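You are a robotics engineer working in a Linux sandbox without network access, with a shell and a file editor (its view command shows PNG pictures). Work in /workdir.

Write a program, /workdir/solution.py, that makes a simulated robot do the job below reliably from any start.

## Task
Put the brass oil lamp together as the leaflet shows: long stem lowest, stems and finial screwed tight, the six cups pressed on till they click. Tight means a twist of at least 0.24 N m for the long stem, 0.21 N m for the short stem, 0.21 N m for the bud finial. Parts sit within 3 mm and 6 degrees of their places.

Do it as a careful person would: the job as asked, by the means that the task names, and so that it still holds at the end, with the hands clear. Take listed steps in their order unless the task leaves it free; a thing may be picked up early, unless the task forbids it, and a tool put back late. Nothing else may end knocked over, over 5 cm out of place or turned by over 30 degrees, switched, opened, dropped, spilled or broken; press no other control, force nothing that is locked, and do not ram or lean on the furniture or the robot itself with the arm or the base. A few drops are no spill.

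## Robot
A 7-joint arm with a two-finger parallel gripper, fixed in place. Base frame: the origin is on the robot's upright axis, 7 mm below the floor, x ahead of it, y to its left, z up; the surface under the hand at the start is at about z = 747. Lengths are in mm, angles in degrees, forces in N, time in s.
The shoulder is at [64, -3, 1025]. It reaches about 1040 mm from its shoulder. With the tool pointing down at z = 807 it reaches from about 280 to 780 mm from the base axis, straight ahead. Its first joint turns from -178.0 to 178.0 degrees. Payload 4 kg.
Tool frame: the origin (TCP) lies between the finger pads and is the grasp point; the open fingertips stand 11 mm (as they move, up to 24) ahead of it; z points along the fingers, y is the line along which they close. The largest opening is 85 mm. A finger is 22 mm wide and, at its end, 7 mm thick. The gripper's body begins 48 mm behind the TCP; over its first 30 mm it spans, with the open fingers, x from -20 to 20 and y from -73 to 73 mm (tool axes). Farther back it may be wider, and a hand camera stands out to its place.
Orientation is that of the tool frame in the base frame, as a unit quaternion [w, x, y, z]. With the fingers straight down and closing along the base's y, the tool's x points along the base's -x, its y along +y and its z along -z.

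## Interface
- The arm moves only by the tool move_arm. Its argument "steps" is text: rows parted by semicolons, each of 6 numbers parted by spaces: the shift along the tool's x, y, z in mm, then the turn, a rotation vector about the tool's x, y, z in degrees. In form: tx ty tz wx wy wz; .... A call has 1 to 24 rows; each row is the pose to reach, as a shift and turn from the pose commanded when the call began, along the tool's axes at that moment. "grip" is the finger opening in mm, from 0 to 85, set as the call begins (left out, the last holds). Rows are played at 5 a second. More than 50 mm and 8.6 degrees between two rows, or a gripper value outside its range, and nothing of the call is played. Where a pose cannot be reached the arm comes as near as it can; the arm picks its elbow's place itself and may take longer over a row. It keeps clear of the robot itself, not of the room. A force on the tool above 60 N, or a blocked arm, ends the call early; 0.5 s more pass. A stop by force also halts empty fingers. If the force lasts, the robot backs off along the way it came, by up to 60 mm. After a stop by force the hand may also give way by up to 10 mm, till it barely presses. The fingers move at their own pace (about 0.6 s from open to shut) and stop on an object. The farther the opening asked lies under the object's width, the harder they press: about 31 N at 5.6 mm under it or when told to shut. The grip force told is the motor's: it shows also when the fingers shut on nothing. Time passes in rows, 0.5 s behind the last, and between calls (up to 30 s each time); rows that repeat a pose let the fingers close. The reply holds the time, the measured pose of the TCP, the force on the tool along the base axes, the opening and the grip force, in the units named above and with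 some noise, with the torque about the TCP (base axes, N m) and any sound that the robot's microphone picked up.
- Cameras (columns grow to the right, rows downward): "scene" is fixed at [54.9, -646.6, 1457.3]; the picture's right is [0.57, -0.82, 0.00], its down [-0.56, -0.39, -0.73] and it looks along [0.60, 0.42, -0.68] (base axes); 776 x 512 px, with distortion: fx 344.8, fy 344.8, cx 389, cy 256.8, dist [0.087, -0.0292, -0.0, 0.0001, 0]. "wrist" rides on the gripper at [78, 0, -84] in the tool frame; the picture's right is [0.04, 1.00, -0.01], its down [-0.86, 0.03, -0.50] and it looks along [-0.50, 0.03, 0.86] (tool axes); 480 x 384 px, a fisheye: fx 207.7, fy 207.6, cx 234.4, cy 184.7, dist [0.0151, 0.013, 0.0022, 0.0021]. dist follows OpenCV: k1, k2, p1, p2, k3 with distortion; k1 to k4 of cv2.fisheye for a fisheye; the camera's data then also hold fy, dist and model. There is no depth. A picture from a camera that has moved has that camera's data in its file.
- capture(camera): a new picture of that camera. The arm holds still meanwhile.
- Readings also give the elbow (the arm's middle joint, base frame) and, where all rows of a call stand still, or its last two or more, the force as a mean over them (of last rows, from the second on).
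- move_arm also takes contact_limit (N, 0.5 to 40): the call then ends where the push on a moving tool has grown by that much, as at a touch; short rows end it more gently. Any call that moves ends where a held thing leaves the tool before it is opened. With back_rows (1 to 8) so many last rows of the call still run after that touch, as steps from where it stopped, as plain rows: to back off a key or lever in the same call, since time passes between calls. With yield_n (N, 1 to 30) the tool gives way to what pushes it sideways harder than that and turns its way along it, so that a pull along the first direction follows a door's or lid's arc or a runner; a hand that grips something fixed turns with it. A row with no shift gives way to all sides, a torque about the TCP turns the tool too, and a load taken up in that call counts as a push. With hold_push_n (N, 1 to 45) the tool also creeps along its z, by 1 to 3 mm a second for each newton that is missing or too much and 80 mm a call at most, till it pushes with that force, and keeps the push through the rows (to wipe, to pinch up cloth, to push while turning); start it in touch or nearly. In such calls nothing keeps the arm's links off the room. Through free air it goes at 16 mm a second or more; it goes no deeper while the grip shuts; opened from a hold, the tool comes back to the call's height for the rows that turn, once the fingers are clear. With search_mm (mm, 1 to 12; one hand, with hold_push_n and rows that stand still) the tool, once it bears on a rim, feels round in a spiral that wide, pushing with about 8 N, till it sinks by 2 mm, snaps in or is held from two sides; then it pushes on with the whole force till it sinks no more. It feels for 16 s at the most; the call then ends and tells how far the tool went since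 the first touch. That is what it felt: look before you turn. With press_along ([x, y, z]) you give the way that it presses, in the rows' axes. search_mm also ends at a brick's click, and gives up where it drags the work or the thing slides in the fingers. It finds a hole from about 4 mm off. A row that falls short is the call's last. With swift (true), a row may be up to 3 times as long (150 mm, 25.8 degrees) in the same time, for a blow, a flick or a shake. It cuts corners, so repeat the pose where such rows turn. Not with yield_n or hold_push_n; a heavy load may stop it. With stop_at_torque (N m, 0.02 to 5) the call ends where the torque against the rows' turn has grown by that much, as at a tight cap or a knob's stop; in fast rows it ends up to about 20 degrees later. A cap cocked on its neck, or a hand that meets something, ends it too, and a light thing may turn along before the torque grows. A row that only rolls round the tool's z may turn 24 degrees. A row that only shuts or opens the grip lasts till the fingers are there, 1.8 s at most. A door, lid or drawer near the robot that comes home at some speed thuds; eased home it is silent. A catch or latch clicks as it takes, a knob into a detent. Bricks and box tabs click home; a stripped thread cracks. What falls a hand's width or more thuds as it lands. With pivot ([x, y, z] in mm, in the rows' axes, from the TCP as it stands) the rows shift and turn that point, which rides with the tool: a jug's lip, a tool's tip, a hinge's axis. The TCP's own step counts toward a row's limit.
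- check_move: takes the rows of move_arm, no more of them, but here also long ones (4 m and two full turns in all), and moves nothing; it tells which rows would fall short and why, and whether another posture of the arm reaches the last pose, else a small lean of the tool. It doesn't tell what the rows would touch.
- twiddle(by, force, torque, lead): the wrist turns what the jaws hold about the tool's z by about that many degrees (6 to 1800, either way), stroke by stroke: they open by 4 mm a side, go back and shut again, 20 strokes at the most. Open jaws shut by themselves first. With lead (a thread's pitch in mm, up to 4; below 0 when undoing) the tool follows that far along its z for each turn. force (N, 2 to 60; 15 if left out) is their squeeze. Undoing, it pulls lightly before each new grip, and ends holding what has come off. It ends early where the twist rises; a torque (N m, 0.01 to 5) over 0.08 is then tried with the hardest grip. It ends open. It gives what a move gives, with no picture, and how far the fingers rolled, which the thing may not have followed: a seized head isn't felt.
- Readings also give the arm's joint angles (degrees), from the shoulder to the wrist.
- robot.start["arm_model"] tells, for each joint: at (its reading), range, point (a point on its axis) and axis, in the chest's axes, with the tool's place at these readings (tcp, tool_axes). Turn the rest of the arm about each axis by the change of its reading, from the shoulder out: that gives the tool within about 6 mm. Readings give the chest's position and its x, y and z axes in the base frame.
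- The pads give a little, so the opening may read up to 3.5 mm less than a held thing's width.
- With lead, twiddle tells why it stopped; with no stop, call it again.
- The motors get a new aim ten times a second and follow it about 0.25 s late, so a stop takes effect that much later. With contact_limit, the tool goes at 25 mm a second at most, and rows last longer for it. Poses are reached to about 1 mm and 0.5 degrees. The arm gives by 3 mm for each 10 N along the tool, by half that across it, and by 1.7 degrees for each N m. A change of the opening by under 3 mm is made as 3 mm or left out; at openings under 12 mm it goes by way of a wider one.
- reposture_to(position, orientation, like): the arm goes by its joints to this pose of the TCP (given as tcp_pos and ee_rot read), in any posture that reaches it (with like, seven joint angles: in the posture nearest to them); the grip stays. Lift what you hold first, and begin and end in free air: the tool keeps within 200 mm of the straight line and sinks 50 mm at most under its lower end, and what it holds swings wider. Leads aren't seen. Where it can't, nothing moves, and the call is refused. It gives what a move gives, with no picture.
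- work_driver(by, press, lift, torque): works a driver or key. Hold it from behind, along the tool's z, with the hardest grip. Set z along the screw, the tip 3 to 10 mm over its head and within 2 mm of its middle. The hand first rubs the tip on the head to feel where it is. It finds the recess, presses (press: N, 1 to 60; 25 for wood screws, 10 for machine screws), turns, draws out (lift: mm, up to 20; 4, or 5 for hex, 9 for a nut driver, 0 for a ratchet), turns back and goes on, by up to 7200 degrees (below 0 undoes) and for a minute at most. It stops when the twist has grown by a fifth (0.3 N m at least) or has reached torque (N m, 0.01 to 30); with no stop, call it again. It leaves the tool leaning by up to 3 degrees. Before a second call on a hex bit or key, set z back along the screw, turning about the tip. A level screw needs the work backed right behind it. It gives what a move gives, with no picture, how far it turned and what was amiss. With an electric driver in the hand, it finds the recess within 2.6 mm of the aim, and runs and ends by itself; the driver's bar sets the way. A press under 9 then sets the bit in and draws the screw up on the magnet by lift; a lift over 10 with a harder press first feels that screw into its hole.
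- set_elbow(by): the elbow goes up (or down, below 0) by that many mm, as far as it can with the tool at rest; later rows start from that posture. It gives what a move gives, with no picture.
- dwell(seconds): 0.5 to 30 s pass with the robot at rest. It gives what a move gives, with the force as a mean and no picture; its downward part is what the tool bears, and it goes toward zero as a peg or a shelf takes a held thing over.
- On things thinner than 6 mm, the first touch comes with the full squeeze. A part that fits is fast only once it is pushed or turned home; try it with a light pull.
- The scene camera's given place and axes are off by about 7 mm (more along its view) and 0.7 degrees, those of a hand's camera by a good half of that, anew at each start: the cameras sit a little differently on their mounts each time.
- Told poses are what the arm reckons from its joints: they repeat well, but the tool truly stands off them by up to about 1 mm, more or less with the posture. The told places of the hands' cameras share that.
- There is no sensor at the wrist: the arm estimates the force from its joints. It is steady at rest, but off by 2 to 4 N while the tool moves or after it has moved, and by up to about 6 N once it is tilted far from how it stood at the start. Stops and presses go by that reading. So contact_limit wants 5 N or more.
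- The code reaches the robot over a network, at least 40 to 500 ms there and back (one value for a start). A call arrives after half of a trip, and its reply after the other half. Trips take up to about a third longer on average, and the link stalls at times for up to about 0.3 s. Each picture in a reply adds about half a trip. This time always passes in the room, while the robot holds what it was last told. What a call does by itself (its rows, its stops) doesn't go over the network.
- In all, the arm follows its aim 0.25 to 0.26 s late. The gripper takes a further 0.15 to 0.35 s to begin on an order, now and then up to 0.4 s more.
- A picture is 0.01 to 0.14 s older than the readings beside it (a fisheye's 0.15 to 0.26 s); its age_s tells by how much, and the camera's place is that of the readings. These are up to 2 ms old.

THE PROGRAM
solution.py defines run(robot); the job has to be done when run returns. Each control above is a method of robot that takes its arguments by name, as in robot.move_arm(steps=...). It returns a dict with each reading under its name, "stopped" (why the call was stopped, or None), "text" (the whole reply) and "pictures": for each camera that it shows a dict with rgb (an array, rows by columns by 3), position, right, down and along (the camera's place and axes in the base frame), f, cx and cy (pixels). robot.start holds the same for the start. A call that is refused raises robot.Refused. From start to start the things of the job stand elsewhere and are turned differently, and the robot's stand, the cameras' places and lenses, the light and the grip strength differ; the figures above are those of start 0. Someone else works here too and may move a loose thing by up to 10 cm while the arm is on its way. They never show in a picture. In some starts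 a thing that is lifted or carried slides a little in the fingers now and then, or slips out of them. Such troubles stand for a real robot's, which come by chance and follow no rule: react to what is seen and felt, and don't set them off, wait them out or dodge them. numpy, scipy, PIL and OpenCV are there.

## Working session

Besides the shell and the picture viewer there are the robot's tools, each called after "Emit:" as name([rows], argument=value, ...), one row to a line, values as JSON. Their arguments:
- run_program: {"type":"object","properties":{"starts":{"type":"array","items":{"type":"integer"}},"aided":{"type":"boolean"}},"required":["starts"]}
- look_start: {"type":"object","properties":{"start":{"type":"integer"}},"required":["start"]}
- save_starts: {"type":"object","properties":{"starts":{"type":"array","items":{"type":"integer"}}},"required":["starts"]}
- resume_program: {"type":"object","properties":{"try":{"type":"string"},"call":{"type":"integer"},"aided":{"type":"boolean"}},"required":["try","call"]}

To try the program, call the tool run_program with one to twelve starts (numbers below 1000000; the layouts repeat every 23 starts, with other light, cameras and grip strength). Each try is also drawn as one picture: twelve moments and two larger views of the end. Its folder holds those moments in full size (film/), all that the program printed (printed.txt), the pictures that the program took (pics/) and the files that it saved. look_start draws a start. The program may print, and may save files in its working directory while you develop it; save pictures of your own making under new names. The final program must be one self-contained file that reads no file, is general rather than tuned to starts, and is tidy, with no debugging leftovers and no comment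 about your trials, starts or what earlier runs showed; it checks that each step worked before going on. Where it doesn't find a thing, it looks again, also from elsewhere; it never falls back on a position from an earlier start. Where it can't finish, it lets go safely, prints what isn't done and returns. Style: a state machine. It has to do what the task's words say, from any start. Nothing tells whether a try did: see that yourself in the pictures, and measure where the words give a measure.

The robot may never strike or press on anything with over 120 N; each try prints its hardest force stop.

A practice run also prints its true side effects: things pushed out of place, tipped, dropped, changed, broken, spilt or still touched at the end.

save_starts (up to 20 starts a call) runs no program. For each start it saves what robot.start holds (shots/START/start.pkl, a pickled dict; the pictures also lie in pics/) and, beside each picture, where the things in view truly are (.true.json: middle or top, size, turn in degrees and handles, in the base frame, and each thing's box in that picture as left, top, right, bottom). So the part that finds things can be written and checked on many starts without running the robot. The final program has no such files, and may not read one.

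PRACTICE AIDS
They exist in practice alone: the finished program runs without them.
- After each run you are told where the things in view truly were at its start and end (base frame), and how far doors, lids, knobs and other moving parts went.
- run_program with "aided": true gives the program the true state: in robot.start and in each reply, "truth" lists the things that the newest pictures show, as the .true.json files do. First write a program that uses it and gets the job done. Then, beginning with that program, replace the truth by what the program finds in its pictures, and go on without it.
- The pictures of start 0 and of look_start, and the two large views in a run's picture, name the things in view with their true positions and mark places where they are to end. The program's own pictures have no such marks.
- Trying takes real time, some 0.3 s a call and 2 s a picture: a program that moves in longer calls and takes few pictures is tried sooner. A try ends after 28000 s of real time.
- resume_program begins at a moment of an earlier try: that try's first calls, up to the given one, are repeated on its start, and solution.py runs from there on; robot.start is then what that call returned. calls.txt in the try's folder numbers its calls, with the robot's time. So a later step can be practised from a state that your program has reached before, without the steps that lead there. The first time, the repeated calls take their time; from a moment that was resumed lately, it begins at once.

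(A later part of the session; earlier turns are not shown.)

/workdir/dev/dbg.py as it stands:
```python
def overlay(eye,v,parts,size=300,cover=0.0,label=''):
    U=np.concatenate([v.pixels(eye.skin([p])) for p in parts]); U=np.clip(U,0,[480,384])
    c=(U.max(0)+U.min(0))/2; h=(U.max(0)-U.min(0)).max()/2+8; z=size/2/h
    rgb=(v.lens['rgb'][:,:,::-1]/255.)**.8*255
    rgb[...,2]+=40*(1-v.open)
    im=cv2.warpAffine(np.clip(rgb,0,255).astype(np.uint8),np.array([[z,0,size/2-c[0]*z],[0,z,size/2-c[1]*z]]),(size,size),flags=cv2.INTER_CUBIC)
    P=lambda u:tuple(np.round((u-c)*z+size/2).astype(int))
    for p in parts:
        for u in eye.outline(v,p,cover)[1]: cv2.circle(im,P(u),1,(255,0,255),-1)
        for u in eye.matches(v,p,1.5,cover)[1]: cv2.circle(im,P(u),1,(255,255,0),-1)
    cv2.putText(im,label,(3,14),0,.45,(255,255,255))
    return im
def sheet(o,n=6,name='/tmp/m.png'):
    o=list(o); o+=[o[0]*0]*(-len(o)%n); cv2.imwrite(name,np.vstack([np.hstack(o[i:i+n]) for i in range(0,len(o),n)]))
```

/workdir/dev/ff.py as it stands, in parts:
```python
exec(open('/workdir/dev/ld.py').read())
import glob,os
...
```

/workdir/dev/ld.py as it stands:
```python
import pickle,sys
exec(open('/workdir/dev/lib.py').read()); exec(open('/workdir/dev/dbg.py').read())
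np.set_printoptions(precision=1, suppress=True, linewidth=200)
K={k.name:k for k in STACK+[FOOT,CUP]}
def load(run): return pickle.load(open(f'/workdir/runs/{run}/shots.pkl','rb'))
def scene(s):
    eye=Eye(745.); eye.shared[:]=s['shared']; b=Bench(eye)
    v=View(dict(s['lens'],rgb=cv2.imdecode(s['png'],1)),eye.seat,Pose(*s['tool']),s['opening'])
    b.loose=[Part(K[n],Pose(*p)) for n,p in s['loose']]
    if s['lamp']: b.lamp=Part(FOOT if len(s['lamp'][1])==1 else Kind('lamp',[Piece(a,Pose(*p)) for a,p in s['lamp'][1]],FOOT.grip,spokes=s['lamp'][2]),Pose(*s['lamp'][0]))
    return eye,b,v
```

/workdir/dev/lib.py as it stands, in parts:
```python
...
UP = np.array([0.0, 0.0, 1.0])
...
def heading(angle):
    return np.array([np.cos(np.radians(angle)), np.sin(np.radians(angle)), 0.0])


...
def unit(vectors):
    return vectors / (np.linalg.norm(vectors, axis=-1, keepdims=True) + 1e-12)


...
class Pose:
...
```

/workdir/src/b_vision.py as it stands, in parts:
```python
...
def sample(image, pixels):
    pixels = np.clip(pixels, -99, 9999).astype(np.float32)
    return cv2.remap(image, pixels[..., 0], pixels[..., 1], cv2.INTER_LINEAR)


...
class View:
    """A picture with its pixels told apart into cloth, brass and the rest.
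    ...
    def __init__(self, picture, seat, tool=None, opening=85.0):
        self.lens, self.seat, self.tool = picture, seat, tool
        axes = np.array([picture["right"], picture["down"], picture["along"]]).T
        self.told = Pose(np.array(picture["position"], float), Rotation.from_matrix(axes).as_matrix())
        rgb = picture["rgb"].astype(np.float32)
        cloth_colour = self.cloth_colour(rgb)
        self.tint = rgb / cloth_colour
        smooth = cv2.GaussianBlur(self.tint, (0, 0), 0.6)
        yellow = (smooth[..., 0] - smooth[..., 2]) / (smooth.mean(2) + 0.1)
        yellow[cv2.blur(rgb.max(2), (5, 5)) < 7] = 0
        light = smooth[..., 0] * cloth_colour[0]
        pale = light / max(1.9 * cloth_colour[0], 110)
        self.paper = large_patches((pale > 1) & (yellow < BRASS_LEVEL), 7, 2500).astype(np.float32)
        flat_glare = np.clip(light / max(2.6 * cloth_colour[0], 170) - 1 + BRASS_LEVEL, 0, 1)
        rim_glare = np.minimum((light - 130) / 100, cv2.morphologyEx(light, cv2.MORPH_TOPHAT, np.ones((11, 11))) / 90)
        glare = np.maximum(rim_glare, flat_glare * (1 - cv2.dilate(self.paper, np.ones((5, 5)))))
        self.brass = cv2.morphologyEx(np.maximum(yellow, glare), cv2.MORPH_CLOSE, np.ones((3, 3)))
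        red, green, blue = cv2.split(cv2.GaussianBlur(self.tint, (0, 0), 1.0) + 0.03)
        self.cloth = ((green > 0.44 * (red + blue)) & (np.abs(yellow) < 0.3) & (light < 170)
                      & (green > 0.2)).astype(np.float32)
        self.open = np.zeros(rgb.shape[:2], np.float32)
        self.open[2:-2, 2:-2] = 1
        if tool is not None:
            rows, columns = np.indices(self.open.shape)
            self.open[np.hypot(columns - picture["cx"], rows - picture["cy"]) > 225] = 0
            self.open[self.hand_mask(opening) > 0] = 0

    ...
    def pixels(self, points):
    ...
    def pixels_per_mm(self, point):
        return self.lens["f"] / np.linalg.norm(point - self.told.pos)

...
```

Emit:
run_program(starts=[101,102,103,104,105,106])

```text
start 101: the program ran to its end; ended at 975 s after 434 calls; force stops 0; side effects: none; picture: runs/049_start101/film.png
truly, at the start (base frame, mm): lamp foot middle [672.0, 200.0, 765.0], turned -74.0 degrees; drip pan middle [792.0, 392.0, 740.0], turned -77.0 degrees; branch ring middle [502.0, 344.0, 740.0], turned 37.0 degrees; crown dish middle [783.0, 9.0, 740.0], turned -102.0 degrees; long stem middle [699.0, -110.0, 776.0], turned -108.0 degrees; short stem middle [586.0, 492.0, 768.0], turned -91.0 degrees; bud finial middle [768.0, 527.0, 759.0], turned -67.0 degrees; oil cup middle [558.0, 66.0, 745.0], turned -100.0 degrees; oil cup middle [421.0, 48.0, 745.0], turned -66.0 degrees; oil cup middle [521.0, -9.0, 745.0], turned -111.0 degrees; oil cup middle [692.0, 58.0, 745.0], turned -74.0 degrees; oil cup middle [614.0, -9.0, 745.0], turned -74.0 degrees; oil cup middle [670.0, -6.0, 745.0], turned -80.0 degrees
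truly, at the end (base frame, mm): lamp foot middle [551.0, 170.0, 765.0], turned -173.0 degrees; drip pan middle [551.0, 170.0, 780.0], turned -84.0 degrees; branch ring middle [552.0, 170.0, 859.0], turned 16.0 degrees; crown dish middle [551.0, 170.0, 922.0], turned -101.0 degrees; long stem middle [551.0, 170.0, 833.0], turned -15.0 degrees; short stem middle [551.0, 170.0, 904.0], turned -52.0 degrees; bud finial middle [551.0, 170.0, 958.0], turned -148.0 degrees; oil cup middle [489.0, 152.0, 869.0], turned 55.0 degrees; oil cup middle [614.0, 188.0, 869.0], turned -90.0 degrees; oil cup middle [598.0, 124.0, 869.0], turned 176.0 degrees; oil cup middle [567.0, 233.0, 869.0], turned 14.0 degrees; oil cup middle [505.0, 215.0, 869.0], turned 96.0 degrees; oil cup middle [536.0, 106.0, 869.0], turned -153.0 degrees
The long stem took a twist of 0.61 N m.
The short stem took a twist of 0.56 N m.
The bud finial took a twist of 0.58 N m.
The lamp is put together.

start 102: the program ran to its end; ended at 1142 s after 444 calls; force stops 0; side effects: none; picture: runs/049_start102/film.png
truly, at the start (base frame, mm): lamp foot middle [510.0, 370.0, 778.0], turned -74.0 degrees; drip pan middle [610.0, 629.0, 752.0], turned -79.0 degrees; branch ring middle [470.0, 568.0, 752.0], turned -81.0 degrees; crown dish middle [404.0, 88.0, 752.0], turned -85.0 degrees; long stem middle [401.0, 683.0, 789.0], turned -96.0 degrees; short stem middle [593.0, 775.0, 781.0], turned -87.0 degrees; bud finial middle [744.0, 167.0, 772.0], turned -71.0 degrees; oil cup middle [398.0, 249.0, 757.0], turned -78.0 degrees; oil cup middle [511.0, 178.0, 757.0], turned -73.0 degrees; oil cup middle [561.0, 256.0, 757.0], turned -106.0 degrees; oil cup middle [655.0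, 238.0, 757.0], turned -58.0 degrees; oil cup middle [545.0, 118.0, 757.0], turned -93.0 degrees; oil cup middle [533.0, 34.0, 757.0], turned -100.0 degrees
truly, at the end (base frame, mm): lamp foot middle [358.0, 427.0, 778.0], turned 98.0 degrees; drip pan middle [358.0, 428.0, 793.0], turned -141.0 degrees; branch ring middle [358.0, 428.0, 876.0], turned -85.0 degrees; crown dish middle [358.0, 427.0, 942.0], turned -52.0 degrees; long stem middle [358.0, 427.0, 849.0], turned 0.0 degrees; short stem middle [358.0, 427.0, 924.0], turned 84.0 degrees; bud finial middle [358.0, 427.0, 981.0], turned 168.0 degrees; oil cup middle [414.0, 466.0, 887.0], turned -47.0 degrees; oil cup middle [420.0, 398.0, 887.0], turned -123.0 degrees; oil cup middle [353.0, 496.0, 887.0], turned -6.0 degrees; oil cup middle [296.0, 457.0, 887.0], turned 43.0 degrees; oil cup middle [364.0, 360.0, 887.0], turned 134.0 degrees; oil cup middle [302.0, 389.0, 887.0], turned -33.0 degrees
The long stem took a twist of 0.62 N m.
The short stem took a twist of 0.56 N m.
The bud finial took a twist of 0.60 N m.
The lamp is put together.

start 103: the program ran to its end; ended at 1028 s after 423 calls; force stops 0; side effects: none; picture: runs/049_start103/film.png
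truly, at the start (base frame, mm): lamp foot middle [336.0, -542.0, 766.0], turned -135.0 degrees; drip pan middle [603.0, -466.0, 742.0], turned -131.0 degrees; branch ring middle [371.0, -283.0, 742.0], turned 178.0 degrees; crown dish middle [234.0, -680.0, 742.0], turned -121.0 degrees; long stem middle [287.0, -800.0, 777.0], turned -122.0 degrees; short stem middle [467.0, -224.0, 769.0], turned -110.0 degrees; bud finial middle [712.0, -315.0, 761.0], turned -175.0 degrees; oil cup middle [276.0, -730.0, 746.0], turned -113.0 degrees; oil cup middle [107.0, -517.0, 746.0], turned -137.0 degrees; oil cup middle [109.0, -650.0, 746.0], turned -123.0 degrees; oil cup middle [167.0, -580.0, 746.0], turned -153.0 degrees; oil cup middle [264.0, -401.0, 746.0], turned -173.0 degrees; oil cup middle [29.0, -689.0, 746.0], turned -114.0 degrees
truly, at the end (base frame, mm): lamp foot middle [303.0, -462.0, 766.0], turned 138.0 degrees; drip pan middle [303.0, -462.0, 781.0], turned -166.0 degrees; branch ring middle [303.0, -463.0, 860.0], turned 154.0 degrees; crown dish middle [303.0, -463.0, 923.0], turned -114.0 degrees; long stem middle [303.0, -462.0, 834.0], turned 83.0 degrees; short stem middle [303.0, -462.0, 905.0], turned 52.0 degrees; bud finial middle [303.0, -462.0, 959.0], turned -122.0 degrees; oil cup middle [245.0, -434.0, 870.0], turned 82.0 degrees; oil cup middle [249.0, -499.0, 870.0], turned 132.0 degrees; oil cup middle [357.0, -426.0, 870.0], turned 30.0 degrees; oil cup middle [308.0, -527.0, 870.0], turned 168.0 degrees; oil cup middle [362.0, -491.0, 870.0], turned -104.0 degrees; oil cup middle [298.0, -398.0, 870.0], turned 40.0 degrees
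The long stem took a twist of 0.61 N m.
The short stem took a twist of 0.53 N m.
The bud finial took a twist of 0.64 N m.
The lamp is put together.

start 104: the program ran to its end; ended at 1151 s after 467 calls; force stops 0; side effects: none; picture: runs/049_start104/film.png
truly, at the start (base frame, mm): lamp foot middle [675.0, 133.0, 771.0], turned -94.0 degrees; drip pan middle [625.0, 327.0, 746.0], turned -109.0 degrees; branch ring middle [826.0, 355.0, 746.0], turned -100.0 degrees; crown dish middle [569.0, -219.0, 746.0], turned -66.0 degrees; long stem middle [619.0, 513.0, 782.0], turned -114.0 degrees; short stem middle [820.0, 460.0, 774.0], turned -84.0 degrees; bud finial middle [724.0, -123.0, 765.0], turned -127.0 degrees; oil cup middle [555.0, 2.0, 751.0], turned -83.0 degrees; oil cup middle [490.0, -25.0, 751.0], turned -147.0 degrees; oil cup middle [509.0, -80.0, 751.0], turned -130.0 degrees; oil cup middle [618.0, -18.0, 751.0], turned -100.0 degrees; oil cup middle [630.0, -101.0, 751.0], turned -87.0 degrees; oil cup middle [727.0, -68.0, 751.0], turned -130.0 degrees
truly, at the end (base frame, mm): lamp foot middle [550.0, 168.0, 771.0], turned 170.0 degrees; drip pan middle [550.0, 168.0, 786.0], turned -118.0 degrees; branch ring middle [550.0, 168.0, 867.0], turned -108.0 degrees; crown dish middle [550.0, 167.0, 931.0], turned -29.0 degrees; long stem middle [550.0, 168.0, 841.0], turned 27.0 degrees; short stem middle [550.0, 168.0, 913.0], turned 54.0 degrees; bud finial middle [550.0, 168.0, 968.0], turned 34.0 degrees; oil cup middle [615.0, 181.0, 877.0], turned -40.0 degrees; oil cup middle [594.0, 118.0, 877.0], turned -131.0 degrees; oil cup middle [506.0, 218.0, 877.0], turned 45.0 degrees; oil cup middle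 [571.0, 231.0, 877.0], turned 5.0 degrees; oil cup middle [529.0, 105.0, 877.0], turned 143.0 degrees; oil cup middle [485.0, 155.0, 877.0], turned 37.0 degrees
The long stem took a twist of 0.62 N m.
The short stem took a twist of 0.61 N m.
The bud finial took a twist of 0.63 N m.
The lamp is put together.

start 105: the program ran to its end; ended at 1124 s after 544 calls; force stops 0; side effects: none; picture: runs/049_start105/film.png
truly, at the start (base frame, mm): lamp foot middle [704.0, 123.0, 779.0], turned -111.0 degrees; drip pan middle [829.0, 312.0, 753.0], turned -120.0 degrees; branch ring middle [687.0, 370.0, 753.0], turned 167.0 degrees; crown dish middle [745.0, -24.0, 753.0], turned -80.0 degrees; long stem middle [676.0, -172.0, 791.0], turned -91.0 degrees; short stem middle [811.0, 467.0, 783.0], turned -145.0 degrees; bud finial middle [513.0, 321.0, 773.0], turned -78.0 degrees; oil cup middle [517.0, 50.0, 758.0], turned -99.0 degrees; oil cup middle [532.0, -71.0, 758.0], turned -131.0 degrees; oil cup middle [437.0, -140.0, 758.0], turned -115.0 degrees; oil cup middle [592.0, 6.0, 758.0], turned -91.0 degrees; oil cup middle [649.0, -115.0, 758.0], turned -87.0 degrees; oil cup middle [521.0, -169.0, 758.0], turned -77.0 degrees
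truly, at the end (base frame, mm): lamp foot middle [539.0, 216.0, 779.0], turned 119.0 degrees; drip pan middle [539.0, 216.0, 795.0], turned -119.0 degrees; branch ring middle [540.0, 216.0, 878.0], turned 150.0 degrees; crown dish middle [539.0, 216.0, 945.0], turned -58.0 degrees; long stem middle [539.0, 216.0, 851.0], turned -134.0 degrees; short stem middle [539.0, 216.0, 926.0], turned 133.0 degrees; bud finial middle [539.0, 216.0, 983.0], turned -94.0 degrees; oil cup middle [599.0, 251.0, 889.0], turned -96.0 degrees; oil cup middle [539.0, 285.0, 889.0], turned -11.0 degrees; oil cup middle [480.0, 250.0, 889.0], turned -91.0 degrees; oil cup middle [599.0, 182.0, 889.0], turned -157.0 degrees; oil cup middle [540.0, 147.0, 889.0], turned -134.0 degrees; oil cup middle [480.0, 181.0, 889.0], turned -162.0 degrees
The long stem took a twist of 0.62 N m.
SET_DOWN: stopped in row 7: the held thing left the tool; the commanded pose is now the measured one
The short stem took a twist of 0.56 N m.
The bud finial took a twist of 0.53 N m.
PICK: stopped in row 3: the held thing left the tool; the commanded pose is now the measured one
The lamp is put together.

start 106: the program ran to its end; ended at 1220 s after 509 calls; force stops 0; side effects: none; picture: runs/049_start106/film.png
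truly, at the start (base frame, mm): lamp foot middle [663.0, 317.0, 774.0], turned -86.0 degrees; drip pan middle [597.0, 488.0, 749.0], turned -70.0 degrees; branch ring middle [748.0, 538.0, 749.0], turned -102.0 degrees; crown dish middle [574.0, 65.0, 749.0], turned -68.0 degrees; long stem middle [500.0, 478.0, 785.0], turned -74.0 degrees; short stem middle [608.0, 669.0, 777.0], turned -81.0 degrees; bud finial middle [696.0, 34.0, 768.0], turned -135.0 degrees; oil cup middle [537.0, 139.0, 754.0], turned -109.0 degrees; oil cup middle [787.0, 135.0, 754.0], turned -49.0 degrees; oil cup middle [439.0, 92.0, 754.0], turned -120.0 degrees; oil cup middle [698.0, 171.0, 754.0], turned -92.0 degrees; oil cup middle [430.0, 174.0, 754.0], turned -69.0 degrees; oil cup middle [642.0, 73.0, 754.0], turned -93.0 degrees
truly, at the end (base frame, mm): lamp foot middle [472.0, 328.0, 774.0], turned 62.0 degrees; drip pan middle [472.0, 329.0, 788.0], turned -74.0 degrees; branch ring middle [473.0, 328.0, 867.0], turned -102.0 degrees; crown dish middle [473.0, 328.0, 930.0], turned -47.0 degrees; long stem middle [472.0, 328.0, 841.0], turned 18.0 degrees; short stem middle [472.0, 328.0, 912.0], turned -8.0 degrees; bud finial middle [472.0, 328.0, 966.0], turned 95.0 degrees; oil cup middle [487.0, 392.0, 877.0], turned -16.0 degrees; oil cup middle [521.0, 285.0, 877.0], turned -131.0 degrees; oil cup middle [425.0, 372.0, 877.0], turned 32.0 degrees; oil cup middle [459.0, 265.0, 877.0], turned -178.0 degrees; oil cup middle [535.0, 348.0, 877.0], turned -43.0 degrees; oil cup middle [411.0, 309.0, 877.0], turned 65.0 degrees
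The long stem took a twist of 0.79 N m.
The short stem took a twist of 0.56 N m.
The bud finial took a twist of 0.57 N m.
The lamp is put together.
```

View /workdir/runs/049_start105/film.png

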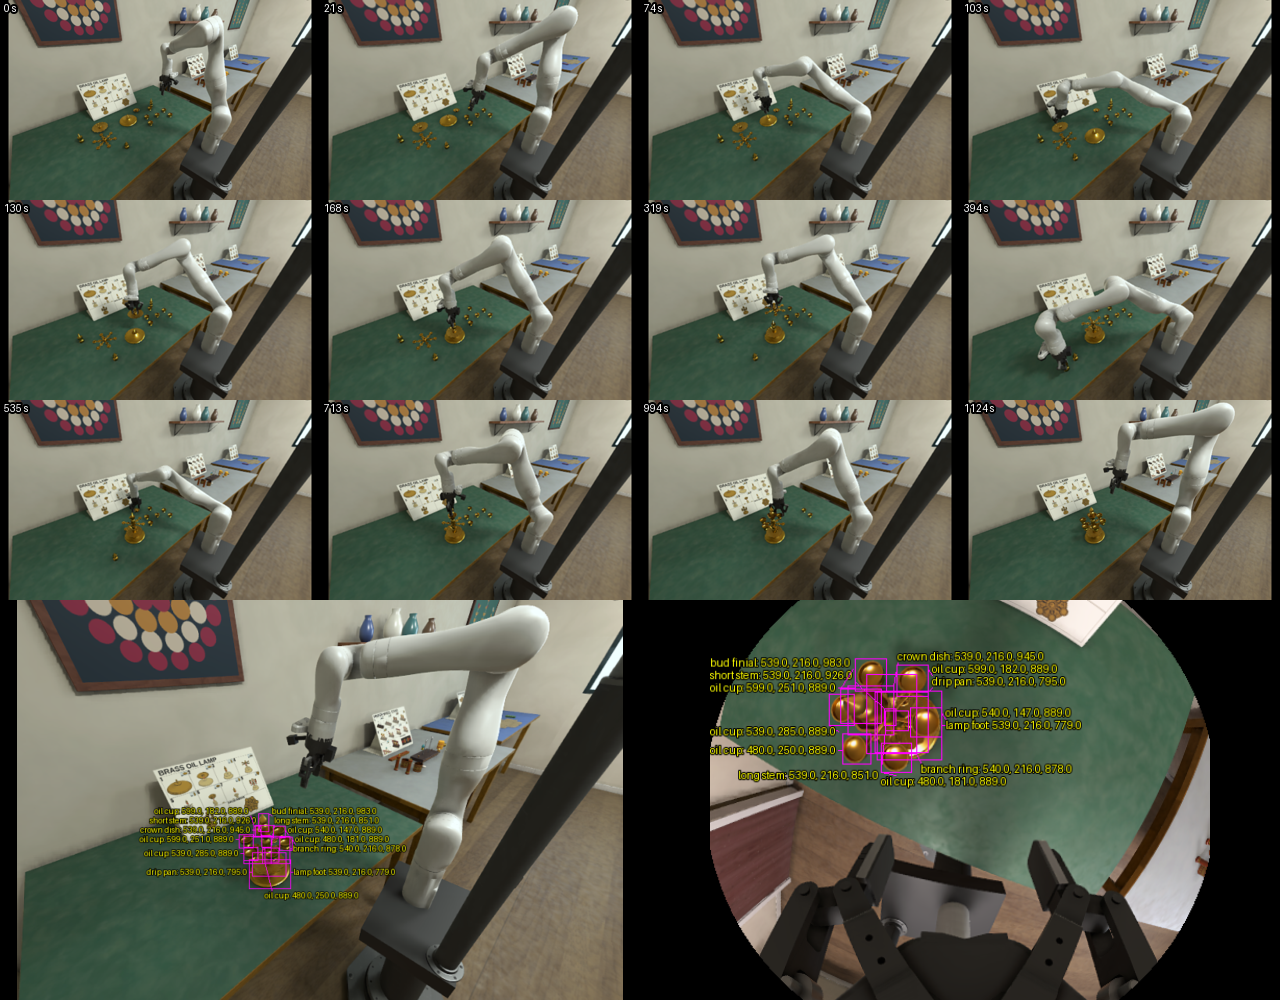

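```bash
cd /workdir; ls runs/049_start105 runs/049_start105/film; ls runs/049_start105/pics | head -8; ls shots | wc -l; ls *.png dev/*.png 2>/dev/null | head -40
```

```text
runs/049_start105:
calls.txt
film
film.png
pics
printed.txt
solution.py

runs/049_start105/film:
00_0s.png
01_21s.png
02_74s.png
03_103s.png
04_130s.png
05_168s.png
06_319s.png
07_394s.png
08_535s.png
09_713s.png
10_994s.png
11_1124s.png
000_scene.json
000_scene.png
000_wrist.json
000_wrist.png
001_scene.json
001_scene.png
005_wrist.json
005_wrist.png
23
```

```bash
cd /workdir; cat > dev/lf.py <<'E'
exec(open('/workdir/dev/ld.py').read())
import glob
runs={}
for p in sorted(glob.glob('/workdir/runs/0[2-4]*/shots.pkl')):
    r=p.split('/')[-2]; runs[int(r.split('start')[1])%23]=r
tiles=[]
for k,r in sorted(runs.items()):
    S=load(r); T=[t for s in S for t in s.get('T') or [] if t['name']=='leaflet']
    if not T: continue
    c=np.array(T[0]['centre']); away=heading(T[0]['yaw']+90); right=heading(T[0]['yaw']); up=unit(UP+0.33*away)
    g=c+np.linspace(-190,190,400)[None,:,None]*right+np.linspace(135,-135,284)[:,None,None]*up
    best=None
    for s in S[:60]:
        L=s['lens']; v=View.__new__(View); v.lens=L; v.seat=S[-1]['shared'][:6]; v.told=Pose(np.array(L['position']),np.array([L['right'],L['down'],L['along']]).T)
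        px=v.pixels(g[::20,::20]); ok=((px>0).all(-1)&(px[...,1]<384)&(np.hypot(px[...,0]-L['cx'],px[...,1]-L['cy'])<225)).mean()
        sc=ok**2*v.pixels_per_mm(c)
        if best is None or sc>best[0]: best=(sc,v,s)
    im=sample(cv2.imdecode(best[2]['png'],1),best[1].pixels(g))[...,::-1].copy(); cv2.putText(im,r[4:],(5,278),0,.5,(0,0,255),1); tiles.append(im)
print(len(tiles)); tiles=tiles[:20]
while len(tiles)%4: tiles.append(0*tiles[0])
cv2.imwrite('/workdir/dev/leaflets_check.png',np.vstack([np.hstack(tiles[i:i+4]) for i in range(0,len(tiles),4)]))
E
python3 dev/lf.py
```

```text
23
```

View /workdir/dev/leaflets_check.png

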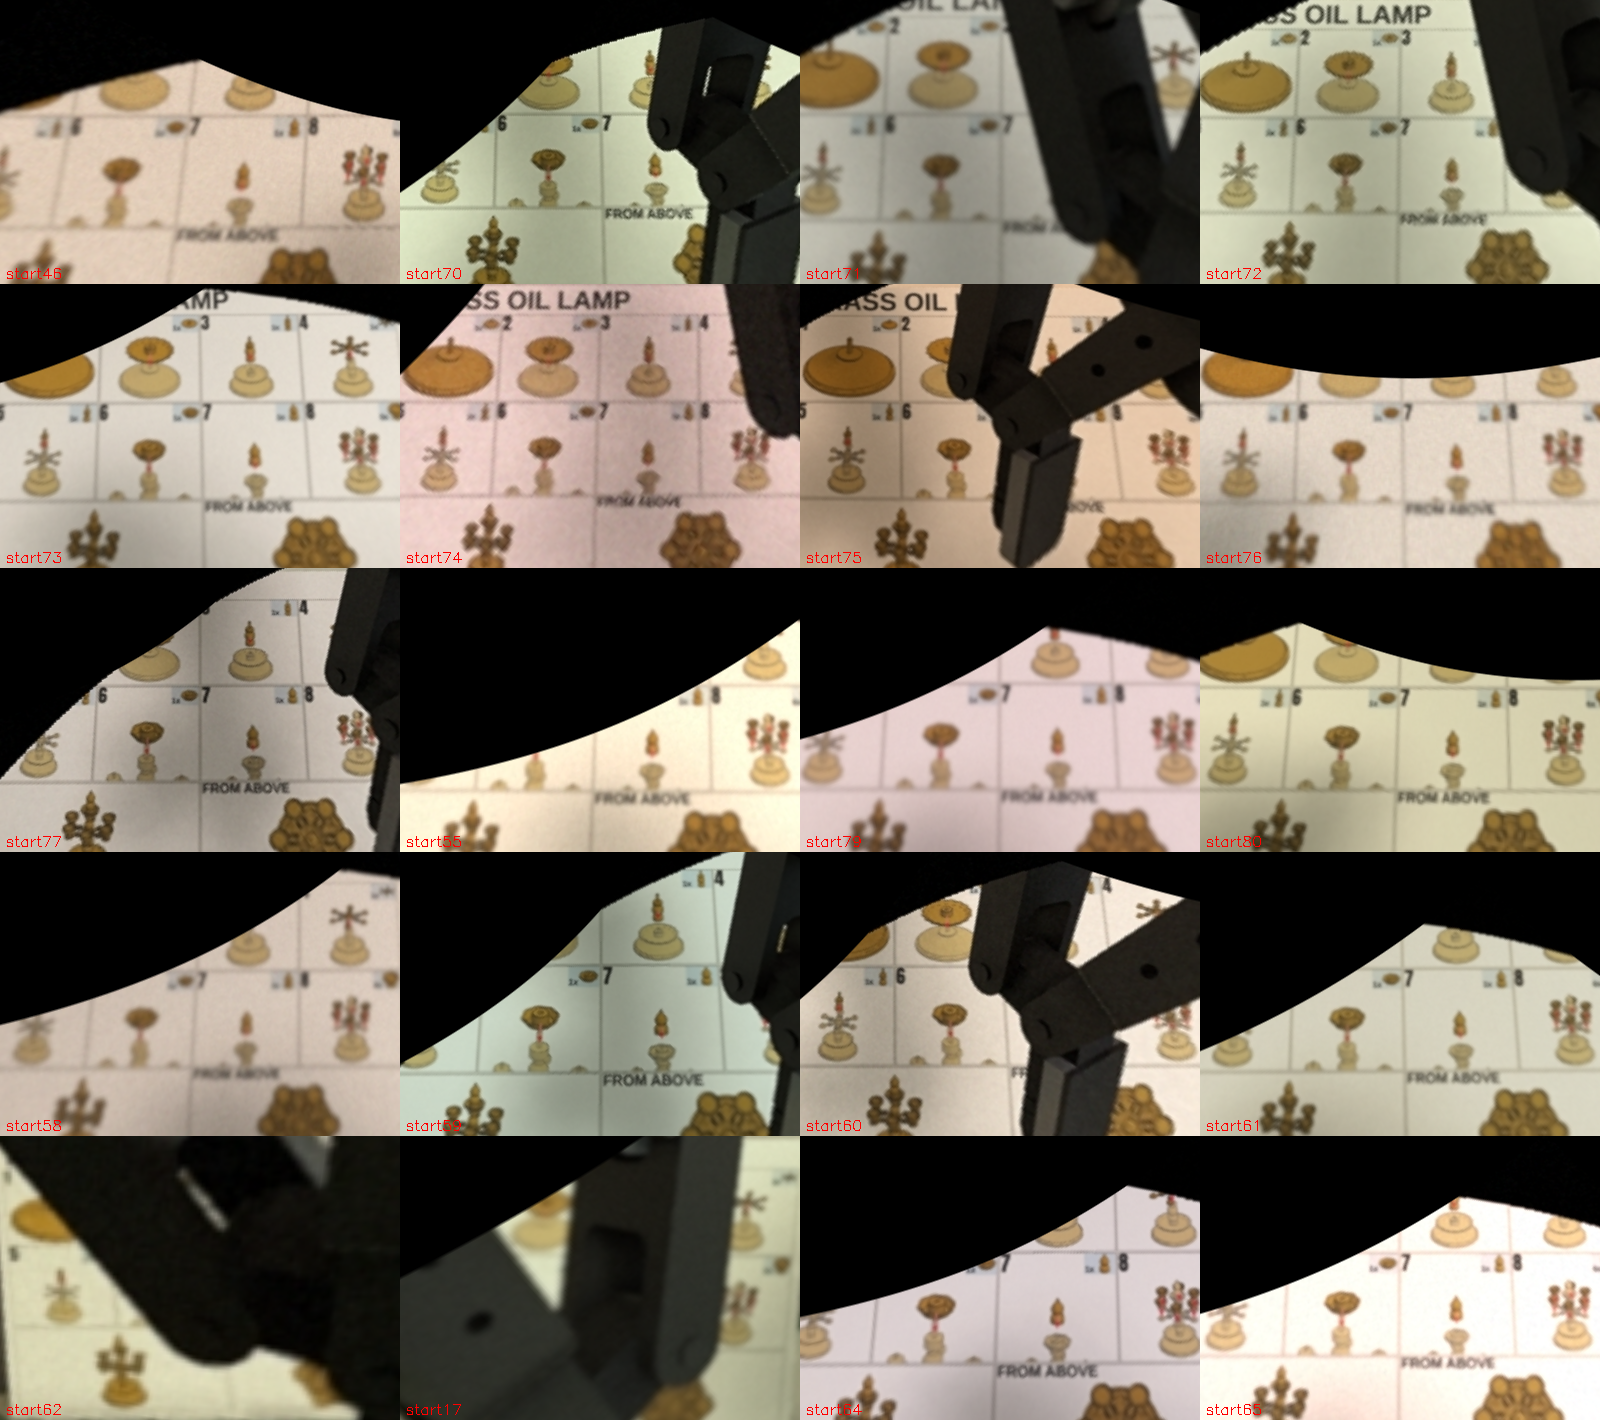

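Emit:
run_program(starts=[107,108,109,110,111,112,113,114])

```text
start 107: the program ran to its end; ended at 1008 s after 436 calls; force stops 0; side effects: none; picture: runs/050_start107/film.png
truly, at the start (base frame, mm): lamp foot middle [595.0, 260.0, 777.0], turned -118.0 degrees; drip pan middle [766.0, 492.0, 753.0], turned -88.0 degrees; branch ring middle [525.0, 412.0, 753.0], turned 151.0 degrees; crown dish middle [775.0, 58.0, 753.0], turned -103.0 degrees; long stem middle [586.0, 559.0, 787.0], turned -78.0 degrees; short stem middle [478.0, 535.0, 780.0], turned -66.0 degrees; bud finial middle [750.0, 0.0, 771.0], turned -82.0 degrees; oil cup middle [461.0, 126.0, 757.0], turned -67.0 degrees; oil cup middle [454.0, 43.0, 757.0], turned -93.0 degrees; oil cup middle [502.0, -33.0, 757.0], turned -49.0 degrees; oil cup middle [662.0, 125.0, 757.0], turned -60.0 degrees; oil cup middle [637.0, 22.0, 757.0], turned -53.0 degrees; oil cup middle [576.0, -69.0, 757.0], turned -78.0 degrees
truly, at the end (base frame, mm): lamp foot middle [530.0, 220.0, 777.0], turned 175.0 degrees; drip pan middle [531.0, 221.0, 791.0], turned -102.0 degrees; branch ring middle [531.0, 220.0, 867.0], turned 130.0 degrees; crown dish middle [531.0, 220.0, 928.0], turned -120.0 degrees; long stem middle [530.0, 220.0, 843.0], turned -159.0 degrees; short stem middle [530.0, 220.0, 911.0], turned -152.0 degrees; bud finial middle [530.0, 220.0, 964.0], turned 53.0 degrees; oil cup middle [552.0, 280.0, 877.0], turned 21.0 degrees; oil cup middle [571.0, 172.0, 877.0], turned 177.0 degrees; oil cup middle [509.0, 161.0, 877.0], turned 176.0 degrees; oil cup middle [593.0, 231.0, 877.0], turned -91.0 degrees; oil cup middle [490.0, 269.0, 877.0], turned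 105.0 degrees; oil cup middle [469.0, 210.0, 877.0], turned -26.0 degrees
The long stem took a twist of 0.67 N m.
The short stem took a twist of 0.62 N m.
The bud finial took a twist of 0.58 N m.
The lamp is put together.

start 108: the program ran to its end; ended at 1112 s after 488 calls; force stops 0; side effects: none; picture: runs/050_start108/film.png
truly, at the start (base frame, mm): lamp foot middle [581.0, 324.0, 782.0], turned -100.0 degrees; drip pan middle [441.0, 527.0, 757.0], turned -68.0 degrees; branch ring middle [673.0, 581.0, 757.0], turned -72.0 degrees; crown dish middle [501.0, -4.0, 757.0], turned -111.0 degrees; long stem middle [509.0, 635.0, 793.0], turned -73.0 degrees; short stem middle [541.0, 687.0, 785.0], turned -110.0 degrees; bud finial middle [703.0, 99.0, 776.0], turned -101.0 degrees; oil cup middle [469.0, 191.0, 762.0], turned -110.0 degrees; oil cup middle [697.0, 222.0, 762.0], turned -97.0 degrees; oil cup middle [502.0, 72.0, 762.0], turned -101.0 degrees; oil cup middle [576.0, 185.0, 762.0], turned -41.0 degrees; oil cup middle [598.0, 102.0, 762.0], turned -90.0 degrees; oil cup middle [664.0, -6.0, 762.0], turned -100.0 degrees
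truly, at the end (base frame, mm): lamp foot middle [442.0, 348.0, 782.0], turned 144.0 degrees; drip pan middle [442.0, 348.0, 797.0], turned -78.0 degrees; branch ring middle [442.0, 348.0, 877.0], turned -81.0 degrees; crown dish middle [442.0, 348.0, 940.0], turned -159.0 degrees; long stem middle [442.0, 348.0, 851.0], turned -146.0 degrees; short stem middle [442.0, 348.0, 922.0], turned -178.0 degrees; bud finial middle [442.0, 348.0, 977.0], turned 77.0 degrees; oil cup middle [493.0, 389.0, 887.0], turned -81.0 degrees; oil cup middle [381.0, 372.0, 887.0], turned 75.0 degrees; oil cup middle [504.0, 325.0, 887.0], turned -163.0 degrees; oil cup middle [432.0, 413.0, 887.0], turned 68.0 degrees; oil cup middle [453.0, 283.0, 887.0], turned 147.0 degrees; oil cup middle [391.0, 307.0, 887.0], turned 89.0 degrees
FIND_FOOT: the views of the kit do not agree
The long stem took a twist of 0.85 N m.
The short stem took a twist of 0.61 N m.
The bud finial took a twist of 0.43 N m.
The lamp is put together.

start 109: the program ran to its end; ended at 1331 s after 619 calls; force stops 0; side effects: none; picture: runs/050_start109/film.png
truly, at the start (base frame, mm): lamp foot middle [676.0, 136.0, 782.0], turned -98.0 degrees; drip pan middle [502.0, 263.0, 758.0], turned -132.0 degrees; branch ring middle [825.0, 339.0, 758.0], turned -82.0 degrees; crown dish middle [689.0, 27.0, 758.0], turned -150.0 degrees; long stem middle [748.0, -118.0, 792.0], turned -62.0 degrees; short stem middle [676.0, 550.0, 784.0], turned -74.0 degrees; bud finial middle [573.0, 488.0, 776.0], turned -133.0 degrees; oil cup middle [518.0, 141.0, 762.0], turned -108.0 degrees; oil cup middle [592.0, -13.0, 762.0], turned -77.0 degrees; oil cup middle [462.0, 5.0, 762.0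], turned -113.0 degrees; oil cup middle [773.0, 64.0, 762.0], turned -112.0 degrees; oil cup middle [754.0, -13.0, 762.0], turned -103.0 degrees; oil cup middle [653.0, -122.0, 762.0], turned -102.0 degrees
truly, at the end (base frame, mm): lamp foot middle [501.0, -151.0, 782.0], turned -138.0 degrees; drip pan middle [501.0, -151.0, 796.0], turned 175.0 degrees; branch ring middle [501.0, -151.0, 871.0], turned -133.0 degrees; crown dish middle [500.0, -151.0, 932.0], turned -112.0 degrees; long stem middle [501.0, -151.0, 847.0], turned 101.0 degrees; short stem middle [501.0, -151.0, 915.0], turned 36.0 degrees; bud finial middle [501.0, -151.0, 967.0], turned 136.0 degrees; oil cup middle [483.0, -92.0, 881.0], turned 2.0 degrees; oil cup middle [543.0, -105.0, 881.0], turned 0.0 degrees; oil cup middle [520.0, -211.0, 881.0], turned 149.0 degrees; oil cup middle [440.0, -137.0, 881.0], turned -162.0 degrees; oil cup middle [459.0, -197.0, 881.0], turned 95.0 degrees; oil cup middle [562.0, -165.0, 881.0], turned -77.0 degrees
The long stem took a twist of 0.62 N m.
The short stem took a twist of 0.47 N m.
PICK: the crown dish is no longer in its place
The bud finial took a twist of 0.51 N m.
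The lamp is put together.

start 110: the program ran to its end; ended at 1003 s after 477 calls; force stops 0; side effects: none; picture: runs/050_start110/film.png
truly, at the start (base frame, mm): lamp foot middle [570.0, 369.0, 772.0], turned -76.0 degrees; drip pan middle [467.0, 575.0, 747.0], turned -80.0 degrees; branch ring middle [656.0, 617.0, 747.0], turned -61.0 degrees; crown dish middle [413.0, 307.0, 747.0], turned -80.0 degrees; long stem middle [688.0, 114.0, 782.0], turned -47.0 degrees; short stem middle [439.0, 656.0, 775.0], turned -75.0 degrees; bud finial middle [330.0, 628.0, 766.0], turned -101.0 degrees; oil cup middle [680.0, 227.0, 752.0], turned -113.0 degrees; oil cup middle [527.0, 156.0, 752.0], turned -125.0 degrees; oil cup middle [452.0, 70.0, 752.0], turned -51.0 degrees; oil cup middle [560.0, 228.0, 752.0], turned -108.0 degrees; oil cup middle [589.0, 160.0, 752.0], turned -90.0 degrees; oil cup middle [718.0, 59.0, 752.0], turned -110.0 degrees
truly, at the end (base frame, mm): lamp foot middle [451.0, 340.0, 772.0], turned -173.0 degrees; drip pan middle [452.0, 340.0, 786.0], turned -91.0 degrees; branch ring middle [451.0, 341.0, 864.0], turned -74.0 degrees; crown dish middle [452.0, 340.0, 926.0], turned -87.0 degrees; long stem middle [451.0, 340.0, 839.0], turned 33.0 degrees; short stem middle [451.0, 340.0, 908.0], turned -83.0 degrees; bud finial middle [451.0, 340.0, 962.0], turned 103.0 degrees; oil cup middle [469.0, 279.0, 874.0], turned 120.0 degrees; oil cup middle [514.0, 325.0, 874.0], turned 176.0 degrees; oil cup middle [389.0, 356.0, 874.0], turned 137.0 degrees; oil cup middle [496.0, 386.0, 874.0], turned -120.0 degrees; oil cup middle [434.0, 402.0, 874.0], turned 33.0 degrees; oil cup middle [407.0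, 295.0, 874.0], turned 144.0 degrees
The long stem took a twist of 0.61 N m.
The short stem took a twist of 0.48 N m.
The bud finial took a twist of 0.47 N m.
The lamp is put together.

start 111: the program ran to its end; ended at 1078 s after 447 calls; force stops 0; side effects: none; picture: runs/050_start111/film.png
truly, at the start (base frame, mm): lamp foot middle [648.0, 287.0, 784.0], turned -99.0 degrees; drip pan middle [533.0, 530.0, 757.0], turned -74.0 degrees; branch ring middle [740.0, 537.0, 757.0], turned -65.0 degrees; crown dish middle [455.0, 123.0, 757.0], turned -99.0 degrees; long stem middle [508.0, 670.0, 795.0], turned -89.0 degrees; short stem middle [441.0, 594.0, 787.0], turned -53.0 degrees; bud finial middle [715.0, 4.0, 778.0], turned -96.0 degrees; oil cup middle [798.0, 260.0, 762.0], turned -52.0 degrees; oil cup middle [593.0, 143.0, 762.0], turned -59.0 degrees; oil cup middle [557.0, 22.0, 762.0], turned -96.0 degrees; oil cup middle [744.0, 164.0, 762.0], turned -68.0 degrees; oil cup middle [753.0, 93.0, 762.0], turned -110.0 degrees; oil cup middle [627.0, 68.0, 762.0], turned -92.0 degrees
truly, at the end (base frame, mm): lamp foot middle [487.0, 288.0, 784.0], turned 158.0 degrees; drip pan middle [488.0, 288.0, 800.0], turned -129.0 degrees; branch ring middle [487.0, 288.0, 884.0], turned -75.0 degrees; crown dish middle [487.0, 287.0, 952.0], turned -89.0 degrees; long stem middle [487.0, 288.0, 857.0], turned -162.0 degrees; short stem middle [487.0, 288.0, 933.0], turned -94.0 degrees; bud finial middle [487.0, 288.0, 991.0], turned -165.0 degrees; oil cup middle [555.0, 269.0, 895.0], turned -52.0 degrees; oil cup middle [537.0, 337.0, 895.0], turned 4.0 degrees; oil cup middle [505.0, 220.0, 895.0], turned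 151.0 degrees; oil cup middle [420.0, 306.0, 895.0], turned 89.0 degrees; oil cup middle [438.0, 239.0, 895.0], turned -111.0 degrees; oil cup middle [470.0, 355.0, 895.0], turned -30.0 degrees
FIND_FOOT: the views of the kit do not agree
The long stem took a twist of 0.50 N m.
The short stem took a twist of 0.61 N m.
The bud finial took a twist of 0.56 N m.
The lamp is put together.

start 112: the program ran to its end; ended at 1215 s after 631 calls; force stops 0; side effects: none; picture: runs/050_start112/film.png
truly, at the start (base frame, mm): lamp foot middle [654.0, -311.0, 771.0], turned -152.0 degrees; drip pan middle [724.0, -154.0, 744.0], turned -128.0 degrees; branch ring middle [883.0, -222.0, 744.0], turned -122.0 degrees; crown dish middle [286.0, -291.0, 744.0], turned -129.0 degrees; long stem middle [504.0, -542.0, 782.0], turned -179.0 degrees; short stem middle [710.0, 28.0, 774.0], turned -117.0 degrees; bud finial middle [933.0, -71.0, 765.0], turned -116.0 degrees; oil cup middle [482.0, -150.0, 749.0], turned -142.0 degrees; oil cup middle [431.0, -341.0, 749.0], turned -126.0 degrees; oil cup middle [563.0, -480.0, 749.0], turned -156.0 degrees; oil cup middle [454.0, -241.0, 749.0], turned -105.0 degrees; oil cup middle [473.0, -397.0, 749.0], turned -169.0 degrees; oil cup middle [371.0, -363.0, 749.0], turned -127.0 degrees
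truly, at the end (base frame, mm): lamp foot middle [540.0, -200.0, 771.0], turned 107.0 degrees; drip pan middle [541.0, -200.0, 787.0], turned -135.0 degrees; branch ring middle [541.0, -201.0, 871.0], turned -133.0 degrees; crown dish middle [540.0, -201.0, 938.0], turned -107.0 degrees; long stem middle [540.0, -200.0, 844.0], turned -43.0 degrees; short stem middle [540.0, -200.0, 919.0], turned -15.0 degrees; bud finial middle [540.0, -200.0, 977.0], turned 136.0 degrees; oil cup middle [562.0, -267.0, 882.0], turned 119.0 degrees; oil cup middle [609.0, -216.0, 882.0], turned -83.0 degrees; oil cup middle [473.0, -185.0, 882.0], turned -81.0 degrees; oil cup middle [520.0, -134.0, 882.0], turned 69.0 degrees; oil cup middle [588.0, -149.0, 882.0], turned -125.0 degrees; oil cup middle [494.0, -252.0, 882.0], turned -175.0 degrees
The long stem took a twist of 0.50 N m.
The short stem took a twist of 0.38 N m.
The bud finial took a twist of 0.55 N m.
The lamp is put together.

start 113: the program ran to its end; ended at 1056 s after 452 calls; force stops 0; side effects: none; picture: runs/050_start113/film.png
truly, at the start (base frame, mm): lamp foot middle [534.0, 358.0, 770.0], turned -67.0 degrees; drip pan middle [626.0, 581.0, 744.0], turned -63.0 degrees; branch ring middle [465.0, 514.0, 744.0], turned 61.0 degrees; crown dish middle [687.0, 187.0, 744.0], turned -50.0 degrees; long stem middle [324.0, 587.0, 781.0], turned -110.0 degrees; short stem middle [587.0, 769.0, 773.0], turned -97.0 degrees; bud finial middle [688.0, 121.0, 764.0], turned -80.0 degrees; oil cup middle [410.0, 314.0, 749.0], turned -92.0 degrees; oil cup middle [414.0, 119.0, 749.0], turned -96.0 degrees; oil cup middle [486.0, 31.0, 749.0], turned -41.0 degrees; oil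 cup middle [489.0, 227.0, 749.0], turned -92.0 degrees; oil cup middle [617.0, 235.0, 749.0], turned -102.0 degrees; oil cup middle [550.0, 75.0, 749.0], turned -120.0 degrees
truly, at the end (base frame, mm): lamp foot middle [461.0, 329.0, 770.0], turned -130.0 degrees; drip pan middle [461.0, 329.0, 785.0], turned -72.0 degrees; branch ring middle [460.0, 329.0, 867.0], turned 43.0 degrees; crown dish middle [460.0, 329.0, 933.0], turned -62.0 degrees; long stem middle [461.0, 329.0, 841.0], turned -34.0 degrees; short stem middle [461.0, 329.0, 914.0], turned -15.0 degrees; bud finial middle [461.0, 329.0, 971.0], turned -144.0 degrees; oil cup middle [525.0, 309.0, 878.0], turned -118.0 degrees; oil cup middle [476.0, 263.0, 878.0], turned 137.0 degrees; oil cup middle [411.0, 283.0, 878.0], turned -148.0 degrees; oil cup middle [445.0, 395.0, 878.0], turned 13.0 degrees; oil cup middle [510.0, 375.0, 878.0], turned -117.0 degrees; oil cup middle [396.0, 349.0, 878.0], turned -1.0 degrees
The long stem took a twist of 0.67 N m.
The short stem took a twist of 0.54 N m.
The bud finial took a twist of 0.54 N m.
The lamp is put together.

start 114: the program ran to its end; ended at 1053 s after 502 calls; force stops 0; side effects: none; picture: runs/050_start114/film.png
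truly, at the start (base frame, mm): lamp foot middle [679.0, 90.0, 784.0], turned -129.0 degrees; drip pan middle [522.0, 219.0, 758.0], turned -89.0 degrees; branch ring middle [854.0, 257.0, 758.0], turned -92.0 degrees; crown dish middle [466.0, -130.0, 758.0], turned -81.0 degrees; long stem middle [764.0, 443.0, 796.0], turned -90.0 degrees; short stem middle [856.0, -180.0, 788.0], turned -102.0 degrees; bud finial middle [562.0, 423.0, 778.0], turned -139.0 degrees; oil cup middle [589.0, 1.0, 763.0], turned -105.0 degrees; oil cup middle [494.0, 5.0, 763.0], turned -96.0 degrees; oil cup middle [749.0, -99.0, 763.0], turned -98.0 degrees; oil cup middle [683.0, -32.0, 763.0], turned -81.0 degrees; oil cup middle [682.0, -106.0, 763.0], turned -74.0 degrees; oil cup middle [569.0, -88.0, 763.0], turned -106.0 degrees
truly, at the end (base frame, mm): lamp foot middle [553.0, 176.0, 784.0], turned 125.0 degrees; drip pan middle [553.0, 177.0, 800.0], turned -93.0 degrees; branch ring middle [554.0, 177.0, 885.0], turned -96.0 degrees; crown dish middle [554.0, 176.0, 952.0], turned -48.0 degrees; long stem middle [553.0, 176.0, 857.0], turned 115.0 degrees; short stem middle [553.0, 176.0, 933.0], turned 135.0 degrees; bud finial middle [553.0, 176.0, 992.0], turned 121.0 degrees; oil cup middle [617.0, 205.0, 896.0], turned -117.0 degrees; oil cup middle [610.0, 136.0, 896.0], turned -108.0 degrees; oil cup middle [490.0, 148.0, 896.0], turned 149.0 degrees; oil cup middle [561.0, 246.0, 896.0], turned 2.0 degrees; oil cup middle [497.0, 218.0, 896.0], turned -65.0 degrees; oil cup middle [546.0, 107.0, 896.0], turned -160.0 degrees
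The long stem took a twist of 0.61 N m.
The short stem took a twist of 0.53 N m.
The bud finial took a twist of 0.55 N m.
PICK: the oil cup is no longer in its place
The lamp is put together.
```

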